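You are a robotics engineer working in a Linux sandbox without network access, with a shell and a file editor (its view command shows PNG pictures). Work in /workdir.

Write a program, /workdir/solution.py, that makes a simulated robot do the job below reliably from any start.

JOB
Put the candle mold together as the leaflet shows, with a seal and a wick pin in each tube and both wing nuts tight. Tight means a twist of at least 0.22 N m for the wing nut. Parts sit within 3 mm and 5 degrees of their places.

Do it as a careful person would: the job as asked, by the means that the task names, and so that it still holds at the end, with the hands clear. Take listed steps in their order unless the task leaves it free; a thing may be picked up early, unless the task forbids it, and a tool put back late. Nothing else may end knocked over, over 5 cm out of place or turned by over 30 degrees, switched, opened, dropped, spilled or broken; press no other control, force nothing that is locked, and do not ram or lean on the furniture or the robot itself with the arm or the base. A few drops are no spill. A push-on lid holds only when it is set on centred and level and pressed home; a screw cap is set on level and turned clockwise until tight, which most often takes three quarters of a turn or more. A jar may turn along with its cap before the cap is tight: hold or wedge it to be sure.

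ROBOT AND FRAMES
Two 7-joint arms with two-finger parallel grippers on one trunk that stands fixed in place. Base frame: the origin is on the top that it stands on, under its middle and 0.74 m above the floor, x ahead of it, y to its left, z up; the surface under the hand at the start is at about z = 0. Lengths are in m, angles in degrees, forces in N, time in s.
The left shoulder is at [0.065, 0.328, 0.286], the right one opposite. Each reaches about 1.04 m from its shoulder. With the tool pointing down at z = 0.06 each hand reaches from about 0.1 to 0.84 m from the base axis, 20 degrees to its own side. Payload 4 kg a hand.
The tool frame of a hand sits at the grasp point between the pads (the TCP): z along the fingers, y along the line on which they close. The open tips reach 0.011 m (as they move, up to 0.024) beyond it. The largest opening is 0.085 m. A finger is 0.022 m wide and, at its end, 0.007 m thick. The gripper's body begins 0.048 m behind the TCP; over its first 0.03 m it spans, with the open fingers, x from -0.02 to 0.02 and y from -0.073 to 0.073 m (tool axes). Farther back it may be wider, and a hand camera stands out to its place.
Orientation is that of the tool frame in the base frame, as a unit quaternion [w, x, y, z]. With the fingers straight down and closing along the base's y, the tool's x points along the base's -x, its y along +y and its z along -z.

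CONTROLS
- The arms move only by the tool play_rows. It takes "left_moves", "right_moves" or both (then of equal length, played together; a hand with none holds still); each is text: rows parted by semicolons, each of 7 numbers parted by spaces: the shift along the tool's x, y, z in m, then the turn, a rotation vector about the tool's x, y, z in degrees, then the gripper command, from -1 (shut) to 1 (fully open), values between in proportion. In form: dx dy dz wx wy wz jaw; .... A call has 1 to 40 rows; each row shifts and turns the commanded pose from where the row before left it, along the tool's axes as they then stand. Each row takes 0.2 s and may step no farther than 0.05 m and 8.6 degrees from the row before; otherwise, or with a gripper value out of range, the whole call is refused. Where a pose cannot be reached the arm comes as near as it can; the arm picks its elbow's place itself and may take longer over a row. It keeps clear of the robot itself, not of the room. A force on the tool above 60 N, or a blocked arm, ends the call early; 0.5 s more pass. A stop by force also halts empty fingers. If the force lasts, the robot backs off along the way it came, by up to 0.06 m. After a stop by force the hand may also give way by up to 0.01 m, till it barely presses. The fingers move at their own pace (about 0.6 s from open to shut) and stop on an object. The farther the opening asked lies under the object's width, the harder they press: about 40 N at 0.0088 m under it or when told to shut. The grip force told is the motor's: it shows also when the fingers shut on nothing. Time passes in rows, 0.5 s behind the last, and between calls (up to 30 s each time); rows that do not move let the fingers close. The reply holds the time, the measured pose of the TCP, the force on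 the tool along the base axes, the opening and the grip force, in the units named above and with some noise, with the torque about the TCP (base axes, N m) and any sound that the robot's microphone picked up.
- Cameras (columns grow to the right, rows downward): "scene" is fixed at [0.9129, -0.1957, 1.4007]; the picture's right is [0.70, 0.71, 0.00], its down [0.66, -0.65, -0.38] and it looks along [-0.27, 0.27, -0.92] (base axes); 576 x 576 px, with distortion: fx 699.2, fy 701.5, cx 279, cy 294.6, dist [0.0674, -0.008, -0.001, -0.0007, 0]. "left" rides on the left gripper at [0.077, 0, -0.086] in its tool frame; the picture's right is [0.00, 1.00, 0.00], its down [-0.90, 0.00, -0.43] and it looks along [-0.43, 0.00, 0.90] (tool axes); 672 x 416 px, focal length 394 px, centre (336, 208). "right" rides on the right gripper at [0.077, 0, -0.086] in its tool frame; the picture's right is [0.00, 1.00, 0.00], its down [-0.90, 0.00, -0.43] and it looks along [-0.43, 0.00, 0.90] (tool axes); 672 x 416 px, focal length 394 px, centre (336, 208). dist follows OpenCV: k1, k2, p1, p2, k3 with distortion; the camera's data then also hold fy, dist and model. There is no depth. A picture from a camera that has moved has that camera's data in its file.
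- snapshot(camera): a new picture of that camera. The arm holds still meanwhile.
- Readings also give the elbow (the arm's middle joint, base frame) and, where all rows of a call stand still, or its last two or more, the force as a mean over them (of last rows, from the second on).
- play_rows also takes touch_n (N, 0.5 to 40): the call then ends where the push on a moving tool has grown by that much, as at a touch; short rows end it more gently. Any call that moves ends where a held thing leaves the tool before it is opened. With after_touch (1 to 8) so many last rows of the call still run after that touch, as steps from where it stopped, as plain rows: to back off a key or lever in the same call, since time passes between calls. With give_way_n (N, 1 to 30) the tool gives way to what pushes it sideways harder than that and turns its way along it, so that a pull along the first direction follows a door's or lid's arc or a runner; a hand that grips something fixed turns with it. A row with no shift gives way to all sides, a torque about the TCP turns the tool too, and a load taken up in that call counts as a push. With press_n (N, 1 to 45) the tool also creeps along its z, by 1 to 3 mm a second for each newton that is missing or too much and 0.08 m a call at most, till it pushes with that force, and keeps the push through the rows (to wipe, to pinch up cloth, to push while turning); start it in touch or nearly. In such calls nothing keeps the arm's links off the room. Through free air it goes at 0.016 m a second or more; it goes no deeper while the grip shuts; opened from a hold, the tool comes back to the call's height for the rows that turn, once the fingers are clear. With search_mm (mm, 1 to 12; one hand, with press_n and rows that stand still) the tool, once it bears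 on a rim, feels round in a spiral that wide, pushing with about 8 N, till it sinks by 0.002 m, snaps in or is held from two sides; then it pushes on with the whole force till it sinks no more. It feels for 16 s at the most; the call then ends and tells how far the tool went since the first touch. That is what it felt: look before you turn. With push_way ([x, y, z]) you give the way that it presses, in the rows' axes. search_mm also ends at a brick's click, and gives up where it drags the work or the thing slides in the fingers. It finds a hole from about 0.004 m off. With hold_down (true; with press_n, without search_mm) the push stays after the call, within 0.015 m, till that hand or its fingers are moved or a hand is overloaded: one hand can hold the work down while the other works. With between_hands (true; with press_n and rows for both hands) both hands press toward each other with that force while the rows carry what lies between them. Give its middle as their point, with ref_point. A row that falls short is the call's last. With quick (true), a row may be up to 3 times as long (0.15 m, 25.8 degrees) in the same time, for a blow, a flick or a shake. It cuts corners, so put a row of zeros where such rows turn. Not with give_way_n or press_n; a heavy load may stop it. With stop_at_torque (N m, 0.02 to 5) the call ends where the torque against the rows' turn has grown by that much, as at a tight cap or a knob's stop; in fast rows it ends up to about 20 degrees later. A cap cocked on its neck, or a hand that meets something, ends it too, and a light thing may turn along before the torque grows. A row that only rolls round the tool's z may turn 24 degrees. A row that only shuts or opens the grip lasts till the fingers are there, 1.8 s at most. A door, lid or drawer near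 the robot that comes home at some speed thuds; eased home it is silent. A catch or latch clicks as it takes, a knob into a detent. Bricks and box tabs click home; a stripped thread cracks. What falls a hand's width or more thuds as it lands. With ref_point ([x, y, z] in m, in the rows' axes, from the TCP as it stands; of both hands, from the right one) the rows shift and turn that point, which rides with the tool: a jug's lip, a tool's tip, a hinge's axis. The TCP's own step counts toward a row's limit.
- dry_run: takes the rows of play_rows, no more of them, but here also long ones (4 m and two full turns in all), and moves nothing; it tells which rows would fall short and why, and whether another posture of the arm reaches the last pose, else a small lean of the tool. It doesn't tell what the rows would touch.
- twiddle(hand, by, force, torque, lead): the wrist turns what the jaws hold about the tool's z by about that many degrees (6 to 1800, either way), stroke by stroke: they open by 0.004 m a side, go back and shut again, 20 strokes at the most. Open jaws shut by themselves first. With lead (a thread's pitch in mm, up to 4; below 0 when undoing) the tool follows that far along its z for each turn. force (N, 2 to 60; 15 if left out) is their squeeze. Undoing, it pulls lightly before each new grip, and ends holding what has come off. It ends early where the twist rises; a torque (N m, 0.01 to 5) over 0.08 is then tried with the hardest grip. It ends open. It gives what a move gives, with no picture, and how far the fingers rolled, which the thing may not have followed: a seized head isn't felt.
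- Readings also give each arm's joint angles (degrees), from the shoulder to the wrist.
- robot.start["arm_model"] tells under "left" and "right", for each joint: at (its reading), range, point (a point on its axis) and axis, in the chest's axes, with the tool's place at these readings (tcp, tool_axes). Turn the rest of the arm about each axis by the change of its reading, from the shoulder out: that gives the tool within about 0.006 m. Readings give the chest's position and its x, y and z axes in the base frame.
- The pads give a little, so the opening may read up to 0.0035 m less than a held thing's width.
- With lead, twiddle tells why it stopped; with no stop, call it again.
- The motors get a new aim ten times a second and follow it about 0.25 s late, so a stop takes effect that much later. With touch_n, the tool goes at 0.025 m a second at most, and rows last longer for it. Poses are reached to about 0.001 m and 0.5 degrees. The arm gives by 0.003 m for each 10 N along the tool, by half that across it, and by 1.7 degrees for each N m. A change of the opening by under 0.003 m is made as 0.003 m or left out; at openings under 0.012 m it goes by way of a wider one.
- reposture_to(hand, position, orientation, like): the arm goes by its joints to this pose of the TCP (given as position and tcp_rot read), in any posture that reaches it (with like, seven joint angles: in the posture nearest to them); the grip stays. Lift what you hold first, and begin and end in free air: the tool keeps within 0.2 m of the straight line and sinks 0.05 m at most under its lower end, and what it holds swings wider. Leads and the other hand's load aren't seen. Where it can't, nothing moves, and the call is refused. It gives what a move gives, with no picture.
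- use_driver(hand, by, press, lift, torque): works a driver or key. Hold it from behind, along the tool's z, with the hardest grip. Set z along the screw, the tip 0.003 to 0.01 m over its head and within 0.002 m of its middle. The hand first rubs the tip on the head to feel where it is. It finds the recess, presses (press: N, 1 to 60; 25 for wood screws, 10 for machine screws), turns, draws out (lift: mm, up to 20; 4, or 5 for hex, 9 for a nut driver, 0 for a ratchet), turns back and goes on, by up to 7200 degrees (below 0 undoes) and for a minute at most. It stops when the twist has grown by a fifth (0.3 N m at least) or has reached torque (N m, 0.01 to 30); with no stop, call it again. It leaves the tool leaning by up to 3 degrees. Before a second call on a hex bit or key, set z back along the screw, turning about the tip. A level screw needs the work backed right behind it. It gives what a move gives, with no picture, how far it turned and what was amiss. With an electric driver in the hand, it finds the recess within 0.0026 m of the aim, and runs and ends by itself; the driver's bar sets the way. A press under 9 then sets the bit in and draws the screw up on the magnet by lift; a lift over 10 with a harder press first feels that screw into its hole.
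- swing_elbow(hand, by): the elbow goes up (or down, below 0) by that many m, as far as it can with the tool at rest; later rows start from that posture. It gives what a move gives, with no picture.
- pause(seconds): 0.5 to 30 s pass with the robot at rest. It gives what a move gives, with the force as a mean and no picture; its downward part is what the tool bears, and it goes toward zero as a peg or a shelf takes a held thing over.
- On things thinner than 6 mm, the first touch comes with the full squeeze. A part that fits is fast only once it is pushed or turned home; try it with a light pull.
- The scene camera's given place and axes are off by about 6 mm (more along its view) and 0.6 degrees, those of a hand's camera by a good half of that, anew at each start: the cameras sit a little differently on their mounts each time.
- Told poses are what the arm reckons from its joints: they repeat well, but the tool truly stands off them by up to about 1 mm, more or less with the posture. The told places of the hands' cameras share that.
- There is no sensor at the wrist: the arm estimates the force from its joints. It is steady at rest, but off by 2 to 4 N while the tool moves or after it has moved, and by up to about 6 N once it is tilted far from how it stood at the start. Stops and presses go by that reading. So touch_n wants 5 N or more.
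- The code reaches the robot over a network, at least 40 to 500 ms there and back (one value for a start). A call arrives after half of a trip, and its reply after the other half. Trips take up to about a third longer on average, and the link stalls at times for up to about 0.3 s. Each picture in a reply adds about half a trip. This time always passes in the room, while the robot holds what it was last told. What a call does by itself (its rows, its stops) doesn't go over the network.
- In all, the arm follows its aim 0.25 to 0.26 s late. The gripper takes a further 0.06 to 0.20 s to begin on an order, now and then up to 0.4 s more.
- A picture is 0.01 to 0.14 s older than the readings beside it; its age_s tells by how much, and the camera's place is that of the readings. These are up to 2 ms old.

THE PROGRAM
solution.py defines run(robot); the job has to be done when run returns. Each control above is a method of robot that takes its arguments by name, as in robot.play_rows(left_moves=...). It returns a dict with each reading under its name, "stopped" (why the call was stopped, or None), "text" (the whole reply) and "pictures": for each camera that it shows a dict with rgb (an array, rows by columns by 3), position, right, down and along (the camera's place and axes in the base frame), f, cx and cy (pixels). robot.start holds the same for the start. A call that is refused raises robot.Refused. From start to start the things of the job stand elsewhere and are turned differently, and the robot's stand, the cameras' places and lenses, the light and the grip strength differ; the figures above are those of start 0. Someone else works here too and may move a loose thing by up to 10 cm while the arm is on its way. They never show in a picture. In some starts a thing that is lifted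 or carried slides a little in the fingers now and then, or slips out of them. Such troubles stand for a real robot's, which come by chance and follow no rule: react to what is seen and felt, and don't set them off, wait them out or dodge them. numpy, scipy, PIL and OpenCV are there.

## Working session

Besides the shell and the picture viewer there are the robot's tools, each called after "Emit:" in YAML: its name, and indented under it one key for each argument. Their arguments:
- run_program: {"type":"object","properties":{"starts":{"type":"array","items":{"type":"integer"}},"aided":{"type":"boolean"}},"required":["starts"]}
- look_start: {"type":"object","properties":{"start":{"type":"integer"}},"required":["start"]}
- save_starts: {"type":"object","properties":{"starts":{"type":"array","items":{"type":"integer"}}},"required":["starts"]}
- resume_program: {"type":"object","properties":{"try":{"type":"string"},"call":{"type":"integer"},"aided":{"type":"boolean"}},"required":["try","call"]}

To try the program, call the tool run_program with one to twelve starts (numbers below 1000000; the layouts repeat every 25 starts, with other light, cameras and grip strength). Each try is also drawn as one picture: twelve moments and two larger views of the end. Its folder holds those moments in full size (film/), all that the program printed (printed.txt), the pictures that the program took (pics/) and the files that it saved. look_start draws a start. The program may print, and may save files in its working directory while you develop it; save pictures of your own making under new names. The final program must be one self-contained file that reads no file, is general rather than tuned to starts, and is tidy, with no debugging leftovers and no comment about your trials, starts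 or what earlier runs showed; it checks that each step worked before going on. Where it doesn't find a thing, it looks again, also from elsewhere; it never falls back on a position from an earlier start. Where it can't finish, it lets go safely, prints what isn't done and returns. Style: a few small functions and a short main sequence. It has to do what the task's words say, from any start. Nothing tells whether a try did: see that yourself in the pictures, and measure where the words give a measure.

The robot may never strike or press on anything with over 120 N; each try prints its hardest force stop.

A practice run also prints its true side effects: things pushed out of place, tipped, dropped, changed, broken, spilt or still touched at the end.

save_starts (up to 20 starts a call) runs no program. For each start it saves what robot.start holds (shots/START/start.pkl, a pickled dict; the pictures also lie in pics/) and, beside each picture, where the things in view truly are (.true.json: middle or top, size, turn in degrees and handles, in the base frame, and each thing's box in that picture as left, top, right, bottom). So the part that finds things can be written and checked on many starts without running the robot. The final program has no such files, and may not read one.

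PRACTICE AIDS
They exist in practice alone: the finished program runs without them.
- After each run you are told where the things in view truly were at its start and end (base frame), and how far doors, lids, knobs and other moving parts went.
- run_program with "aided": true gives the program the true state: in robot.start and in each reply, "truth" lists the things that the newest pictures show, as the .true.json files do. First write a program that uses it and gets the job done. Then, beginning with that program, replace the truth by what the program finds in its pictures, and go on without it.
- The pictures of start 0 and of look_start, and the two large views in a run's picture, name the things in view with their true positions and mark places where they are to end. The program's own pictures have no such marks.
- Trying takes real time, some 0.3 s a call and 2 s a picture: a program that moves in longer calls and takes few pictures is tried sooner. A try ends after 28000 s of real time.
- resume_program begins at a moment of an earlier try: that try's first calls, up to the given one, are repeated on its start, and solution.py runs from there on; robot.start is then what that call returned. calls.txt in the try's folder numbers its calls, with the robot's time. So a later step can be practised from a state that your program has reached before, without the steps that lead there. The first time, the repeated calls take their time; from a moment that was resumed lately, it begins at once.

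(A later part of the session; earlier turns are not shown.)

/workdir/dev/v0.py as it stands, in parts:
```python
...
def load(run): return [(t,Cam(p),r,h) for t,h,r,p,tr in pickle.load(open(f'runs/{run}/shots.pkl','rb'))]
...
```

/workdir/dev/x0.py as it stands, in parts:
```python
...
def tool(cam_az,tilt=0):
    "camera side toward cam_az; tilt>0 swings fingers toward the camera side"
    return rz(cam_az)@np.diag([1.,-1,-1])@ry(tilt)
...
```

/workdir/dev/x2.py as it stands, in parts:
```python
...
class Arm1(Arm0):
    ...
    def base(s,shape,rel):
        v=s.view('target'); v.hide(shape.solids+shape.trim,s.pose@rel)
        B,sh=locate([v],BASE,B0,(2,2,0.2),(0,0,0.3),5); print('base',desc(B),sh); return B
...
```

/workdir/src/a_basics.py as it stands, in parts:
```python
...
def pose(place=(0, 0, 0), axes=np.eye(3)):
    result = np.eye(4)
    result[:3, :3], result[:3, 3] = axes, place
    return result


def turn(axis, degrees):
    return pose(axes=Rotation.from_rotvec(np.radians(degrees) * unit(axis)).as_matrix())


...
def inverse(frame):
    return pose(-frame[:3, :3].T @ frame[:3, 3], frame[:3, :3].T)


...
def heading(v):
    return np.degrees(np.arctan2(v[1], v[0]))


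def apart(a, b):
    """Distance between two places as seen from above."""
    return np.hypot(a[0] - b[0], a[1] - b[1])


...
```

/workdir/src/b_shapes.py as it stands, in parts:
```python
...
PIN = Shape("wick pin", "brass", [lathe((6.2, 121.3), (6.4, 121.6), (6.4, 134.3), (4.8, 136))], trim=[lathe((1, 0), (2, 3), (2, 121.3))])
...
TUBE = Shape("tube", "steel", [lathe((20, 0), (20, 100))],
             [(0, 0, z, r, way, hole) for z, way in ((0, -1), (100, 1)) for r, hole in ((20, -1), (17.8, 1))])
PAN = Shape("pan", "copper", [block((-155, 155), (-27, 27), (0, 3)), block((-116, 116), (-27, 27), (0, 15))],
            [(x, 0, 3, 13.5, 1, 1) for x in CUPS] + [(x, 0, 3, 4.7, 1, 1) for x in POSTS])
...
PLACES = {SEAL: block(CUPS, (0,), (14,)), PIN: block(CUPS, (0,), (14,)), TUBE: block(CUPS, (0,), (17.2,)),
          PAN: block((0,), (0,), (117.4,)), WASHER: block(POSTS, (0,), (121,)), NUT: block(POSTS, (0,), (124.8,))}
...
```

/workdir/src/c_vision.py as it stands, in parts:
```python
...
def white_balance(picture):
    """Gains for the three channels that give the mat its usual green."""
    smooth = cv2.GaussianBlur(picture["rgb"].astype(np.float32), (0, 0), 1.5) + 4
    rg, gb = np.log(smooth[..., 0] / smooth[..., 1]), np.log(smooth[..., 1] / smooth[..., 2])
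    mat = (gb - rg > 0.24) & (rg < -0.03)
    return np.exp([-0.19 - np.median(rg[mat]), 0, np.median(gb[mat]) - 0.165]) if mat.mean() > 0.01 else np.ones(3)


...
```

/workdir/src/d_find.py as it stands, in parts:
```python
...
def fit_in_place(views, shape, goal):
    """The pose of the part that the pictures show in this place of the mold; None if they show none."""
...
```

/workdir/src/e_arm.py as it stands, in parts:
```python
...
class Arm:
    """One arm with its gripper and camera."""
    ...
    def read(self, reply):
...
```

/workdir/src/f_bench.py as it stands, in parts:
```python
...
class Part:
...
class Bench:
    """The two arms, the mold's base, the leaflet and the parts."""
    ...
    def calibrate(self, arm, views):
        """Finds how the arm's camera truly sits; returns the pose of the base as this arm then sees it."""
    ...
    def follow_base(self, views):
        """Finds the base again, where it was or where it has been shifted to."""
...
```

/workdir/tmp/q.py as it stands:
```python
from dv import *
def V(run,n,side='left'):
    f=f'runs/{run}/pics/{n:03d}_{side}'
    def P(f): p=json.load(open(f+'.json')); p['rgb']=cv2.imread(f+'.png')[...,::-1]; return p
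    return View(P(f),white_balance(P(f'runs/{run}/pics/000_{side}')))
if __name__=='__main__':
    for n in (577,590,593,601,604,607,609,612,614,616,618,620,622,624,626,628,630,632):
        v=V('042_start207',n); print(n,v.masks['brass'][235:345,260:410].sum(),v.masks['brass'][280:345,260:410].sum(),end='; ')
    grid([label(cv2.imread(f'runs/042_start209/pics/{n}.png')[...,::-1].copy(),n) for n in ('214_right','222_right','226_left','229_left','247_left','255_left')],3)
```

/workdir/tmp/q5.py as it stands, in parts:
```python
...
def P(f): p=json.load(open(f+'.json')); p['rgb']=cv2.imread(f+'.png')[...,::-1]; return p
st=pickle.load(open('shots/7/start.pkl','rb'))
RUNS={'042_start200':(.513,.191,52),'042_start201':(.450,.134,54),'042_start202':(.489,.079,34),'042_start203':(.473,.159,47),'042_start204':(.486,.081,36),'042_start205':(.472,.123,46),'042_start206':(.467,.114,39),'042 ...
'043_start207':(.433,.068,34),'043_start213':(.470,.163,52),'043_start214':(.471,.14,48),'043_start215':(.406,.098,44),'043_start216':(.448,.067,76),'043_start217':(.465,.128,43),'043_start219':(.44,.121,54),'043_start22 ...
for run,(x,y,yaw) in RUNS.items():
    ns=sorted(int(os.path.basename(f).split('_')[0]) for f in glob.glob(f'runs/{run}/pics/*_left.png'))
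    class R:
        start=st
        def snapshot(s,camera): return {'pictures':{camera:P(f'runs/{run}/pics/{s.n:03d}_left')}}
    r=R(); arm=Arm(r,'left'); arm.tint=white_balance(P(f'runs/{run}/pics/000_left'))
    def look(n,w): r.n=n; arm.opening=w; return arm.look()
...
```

```bash
cd /workdir; cat tmp/exp_pin.py; ls -lt --time-style=full-iso runs | sed -n 20,60p
```

```text
def _lean(bench, pin, arm):
    up = bench.place_of(pin); confirm(bench, pin, up, arm)
    tr=_G['robot'].truth; tr=[u for u in (tr['things'] if isinstance(tr,dict) else tr or []) if u['name']=='wick pin' and apart(u['centre'],up[:3,3])<.012]
    return carry(pin.frame, Z * PIN.height) - carry(up, Z * PIN.height), (tr[0]['tilt'], tr[0]['centre']) if tr else None
def _push(bench, pin, lean, target, play, pace):
    up = bench.place_of(pin); way = unit((target - lean) * (1, 1, 0))
    tools = [tool_pose(carry(up, Z * (PIN.height + 0.017)), heading(way) + side) for side in (-90, 90)]
    arm, tool = [(arm, tool) for arm in bench.arms for tool in sorted(tools, key=lambda tool: abs(arm.polar(tool)[5])) if arm.reaches(tool)][0]
    bench.use(arm); arm.gap = 20.8 * MM
    arm.travel(shifted(tool, lean), bench.ground()); arm.lower(shifted(tool, lean))
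    if play < 3: arm.jaws((12.8 + 2 * play) * MM)
    arm.move(shifted(tool, target + way * (arm.opening - 12.8 * MM) / 2), pace=pace)
    err = (arm.pose - tool)[:3, 3] - way * (arm.opening - 12.8 * MM) / 2; w = arm.opening
    arm.lift(0.035)
    return arm, err, w
def assemble(bench):
    rng = np.random.default_rng(SEED); rec = []
    pins = bench.having(PIN, placed=True)
    for cycle in range(CYCLES):
        for i, pin in enumerate(pins):
            old, tr0 = _lean(bench, pin, None); lean = old
            v = VARIANTS[(cycle + i) % len(VARIANTS)]
            if np.linalg.norm(lean) < 4.8 * MM:
                a = rng.uniform(0, 6.28)
                arm, _, _ = _push(bench, pin, lean, rng.choice([6, 8.5]) * MM * np.array([np.cos(a), np.sin(a), 0]), 0.9, 0.002)
                lean, _ = _lean(bench, pin, arm)
            arm, err, w = _push(bench, pin, lean, -unit(lean * (1, 1, 0)) * v[1] * MM, v[0], v[2])
            new, tr1 = _lean(bench, pin, arm)
            rec.append((cycle, i, v, old, lean, err, w, new, tr0, tr1)); _pickle.dump((bench.base, rec), open('rec.pkl', 'wb'))
SEED=2; CYCLES=21; VARIANTS=[(0.9,2.2,.02),(0.9,1.4,.02),(4,2.6,.02),(0.9,0.6,.02),(0.9,2.8,.02)]
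drwxr-xr-x 4 agent agent 4096 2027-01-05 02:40:11.404309337 +0000 042_start211
drwxr-xr-x 4 agent agent 4096 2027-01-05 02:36:37.696299120 +0000 042_start201
drwxr-xr-x 4 agent agent 4096 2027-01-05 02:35:45.880296643 +0000 042_start206
drwxr-xr-x 4 agent agent 4096 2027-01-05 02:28:22.196275432 +0000 042_start205
drwxr-xr-x 4 agent agent 4096 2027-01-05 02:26:34.908270303 +0000 042_start200
drwxr-xr-x 4 agent agent 4096 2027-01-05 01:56:25.528183804 +0000 042_start209
drwxr-xr-x 4 agent agent 4096 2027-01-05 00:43:08.011973575 +0000 041_start115
drwxr-xr-x 4 agent agent 4096 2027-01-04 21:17:07.893845092 +0000 040_start115
drwxr-xr-x 4 agent agent 4096 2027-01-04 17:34:31.285206563 +0000 039_start106
drwxr-xr-x 4 agent agent 4096 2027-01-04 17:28:43.177189921 +0000 039_start116
drwxr-xr-x 4 agent agent 4096 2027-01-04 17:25:09.005179682 +0000 039_start121
drwxr-xr-x 4 agent agent 4096 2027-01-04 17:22:11.313171187 +0000 039_start111
drwxr-xr-x 4 agent agent 4096 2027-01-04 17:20:34.193166544 +0000 039_start101
drwxr-xr-x 4 agent agent 4096 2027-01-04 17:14:43.469149778 +0000 039_start100
drwxr-xr-x 4 agent agent 4096 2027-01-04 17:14:33.385149296 +0000 039_start114
drwxr-xr-x 4 agent agent 4096 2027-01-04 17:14:02.565147822 +0000 039_start115
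drwxr-xr-x 4 agent agent 4096 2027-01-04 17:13:33.445146430 +0000 039_start103
drwxr-xr-x 4 agent agent 4096 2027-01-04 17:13:20.229145798 +0000 039_start119
drwxr-xr-x 4 agent agent 4096 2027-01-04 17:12:52.645144479 +0000 039_start109
drwxr-xr-x 4 agent agent 4096 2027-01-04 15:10:04.364792229 +0000 038_start108
drwxr-xr-x 4 agent agent 4096 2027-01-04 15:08:26.152787534 +0000 038_start122
drwxr-xr-x 4 agent agent 4096 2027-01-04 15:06:59.844783408 +0000 038_start110
drwxr-xr-x 4 agent agent 4096 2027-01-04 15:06:38.216782374 +0000 038_start102
drwxr-xr-x 4 agent agent 4096 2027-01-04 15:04:44.660776946 +0000 038_start107
drwxr-xr-x 4 agent agent 4096 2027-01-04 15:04:13.156775440 +0000 038_start104
drwxr-xr-x 4 agent agent 4096 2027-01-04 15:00:54.940765964 +0000 038_start117
drwxr-xr-x 4 agent agent 4096 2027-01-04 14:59:28.488761831 +0000 038_start105
drwxr-xr-x 4 agent agent 4096 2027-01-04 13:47:04.440554158 +0000 037_start93
drwxr-xr-x 4 agent agent 4096 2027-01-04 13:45:35.612549911 +0000 036_start92
drwxr-xr-x 4 agent agent 4096 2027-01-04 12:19:32.168303066 +0000 035_start89
drwxr-xr-x 4 agent agent 4096 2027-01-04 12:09:16.008273610 +0000 035_start98
drwxr-xr-x 4 agent agent 4096 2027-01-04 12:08:02.280270085 +0000 035_start76
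drwxr-xr-x 4 agent agent 4096 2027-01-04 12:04:29.456259911 +0000 035_start93
drwxr-xr-x 4 agent agent 4096 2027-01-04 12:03:52.116258126 +0000 035_start90
drwxr-xr-x 4 agent agent 4096 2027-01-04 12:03:22.396256705 +0000 035_start92
drwxr-xr-x 4 agent agent 4096 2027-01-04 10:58:26.800070471 +0000 034_start72
drwxr-xr-x 4 agent agent 4096 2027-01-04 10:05:02.091917266 +0000 033_start67
drwxr-xr-x 4 agent agent 4096 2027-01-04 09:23:40.963798652 +0000 032_start66
drwxr-xr-x 4 agent agent 4096 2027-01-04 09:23:09.187797133 +0000 032_start69
drwxr-xr-x 4 agent agent 4096 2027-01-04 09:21:12.991791578 +0000 032_start59
drwxr-xr-x 4 agent agent 4096 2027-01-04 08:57:08.471722521 +0000 032_start67
```

```bash
cd /workdir; export PYTHONPATH=dev:tmp:$PYTHONPATH; cat > tmp/q6.py <<'EOF'
from q import *
import sys
def P(f): p=json.load(open(f+'.json')); p['rgb']=cv2.imread(f+'.png')[...,::-1]; return p
st=pickle.load(open('shots/7/start.pkl','rb'))
src=open('tmp/q5.py').read(); exec(src[src.index('RUNS='):src.index('for run,')])
for run,(x,y,yaw) in list(RUNS.items())[int(sys.argv[1])::2]:
    ns=sorted(int(os.path.basename(f).split('_')[0]) for f in glob.glob(f'runs/{run}/pics/*_left.png'))
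    class R:
        start=st
        def snapshot(s,camera): return {'pictures':{camera:P(f'runs/{run}/pics/{s.n:03d}_left')}}
    r=R(); arm=Arm(r,'left'); arm.tint=white_balance(P(f'runs/{run}/pics/000_left'))
    def look(n,w): r.n=n; arm.opening=w; return arm.look()
    b=Bench.__new__(Bench); b.base=pose([x,y,.009])@turn(Z,yaw); b.parts=[]
    vs=[look(n,.085) for n in ns[1:20]]
    for _ in range(2): b.base=b.calibrate(arm,vs)
    base0=b.base.copy(); close=[n for n,m in zip(ns[1:],ns) if n-m<6]
    b.parts=[Part(s,b.base@pose(p),True) for s in (TUBE,PAN) for p in PLACES[s]]
    b.follow_base([look(n,.0146) for n in close[-8:]])
    ups=[base0@pose(p) for p in PLACES[PIN]]; leans=[]; shifts=[]
    for n,m in zip(ns[-110:],ns[-111:]):
        if n-m<6: continue
        v=look(n,.0146); tool=v.told@inverse(arm.mount); i=int(np.argmin([apart(tool[:3,3],u[:3,3]) for u in ups]))
        if apart(tool[:3,3],ups[i][:3,3])>.01 or abs(tool[2,3]-ups[i][2,3]-.188)>.004 or n<ns[-1]*.6: continue
        F=fit_in_place([v],PIN,ups[i])
        if F is not None: leans.append(F[:2,2]*136); shifts.append((b.base@pose(PLACES[PIN][i])-ups[i])[:2,3]*1000)
    pickle.dump((shifts,leans),open(f'tmp/bias_{run}.pkl','wb'))
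    print(run,'shift',np.round((b.base-base0)[:2,3]*1000,1),'%.2f deg'%(heading(b.base[:3,0])-heading(base0[:3,0])),'pushes',len(leans),'mean head offset',np.round(np.mean(leans,axis=0),1) if leans else None,flush=True)
EOF
(timeout 400 python tmp/q6.py 0 & timeout 400 python tmp/q6.py 1; wait) | sort
python - <<'EOF'
import glob,pickle,numpy as np
S=[];L=[];N=[];M=[]
for f in glob.glob('tmp/bias_*.pkl'):
    s,l=pickle.load(open(f,'rb')); S+=s; L+=l
    if s: N.append(len(s)); M.append(np.linalg.norm(s,axis=1).mean())
S=np.array(S);L=np.array(L)
print(len(S),'slope',(S*L).sum()/(S*S).sum(),'corr',np.corrcoef(S.ravel(),L.ravel())[0,1],'pushes vs shift corr',np.corrcoef(N,M)[0,1])
EOF
```

```text
042_start200 shift [ 0.9 -0.3] 0.04 deg pushes 11 mean head offset [-0.2 -0.3]
042_start201 shift [ 1.4 -0.2] 0.07 deg pushes 4 mean head offset [ 1.4 -2. ]
042_start202 shift [ 0.4 -0.1] -0.10 deg pushes 23 mean head offset [-1.8  0.8]
042_start203 shift [ 0.3 -0.2] -0.01 deg pushes 5 mean head offset [ 0.5 -0.9]
042_start204 shift [-0.1  0. ] -0.02 deg pushes 11 mean head offset [-1.8 -0. ]
042_start205 shift [ 0.3 -0. ] -0.06 deg pushes 4 mean head offset [ 0.3 -2.1]
042_start206 shift [ 0.4 -0.3] 0.01 deg pushes 4 mean head offset [ 2.6 -1.8]
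042_start208 shift [ 0.2 -0.3] -0.02 deg pushes 4 mean head offset [ 1.9 -0.9]
042_start210 shift [-0.1  0.1] -0.02 deg pushes 4 mean head offset [ 1.  -2.7]
042_start211 shift [ 0.4 -0.6] -0.02 deg pushes 4 mean head offset [ 1.9 -0.6]
043_start207 shift [ 0.2 -0.7] -0.06 deg pushes 6 mean head offset [ 1.3 -2.1]
043_start213 shift [-0.3 -1. ] 0.11 deg pushes 5 mean head offset [ 2.5 -1.4]
043_start214 shift [-0.  -1.2] 0.01 deg pushes 9 mean head offset [1.5 0. ]
043_start215 shift [0.3 0.1] -0.00 deg pushes 4 mean head offset [ 1.  -2.3]
043_start216 shift [ 0.2 -0.6] 0.02 deg pushes 4 mean head offset [2.2 2. ]
043_start217 shift [ 0.  -0.2] -0.15 deg pushes 5 mean head offset [ 1.1 -1.1]
043_start219 shift [-0.   0.1] 0.05 deg pushes 22 mean head offset [-1.1 -0.2]
043_start221 shift [-0.1 -0.5] 0.02 deg pushes 4 mean head offset [ 0.7 -0.7]
043_start222 shift [ 0.5 -0.1] -0.03 deg pushes 4 mean head offset [ 2.1 -0.9]
043_start223 shift [-1. -0.] 0.38 deg pushes 42 mean head offset [2.2 0.2]
179 slope -0.8450693414027085 corr -0.12319638062068344 pushes vs shift corr 0.12152701218168782
```

```bash
cd /workdir; cmp solution.py runs/043_start223/solution.py && echo "solution.py is the file that was tried"; python -c "import ast;ast.parse(open('solution.py').read());print('parses')"; grep -n "open(\|pickle\|truth\|imread\|imwrite\|np.load" solution.py || echo "reads no file, uses no aid"
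```

```text
solution.py is the file that was tried
parses
reads no file, uses no aid
```

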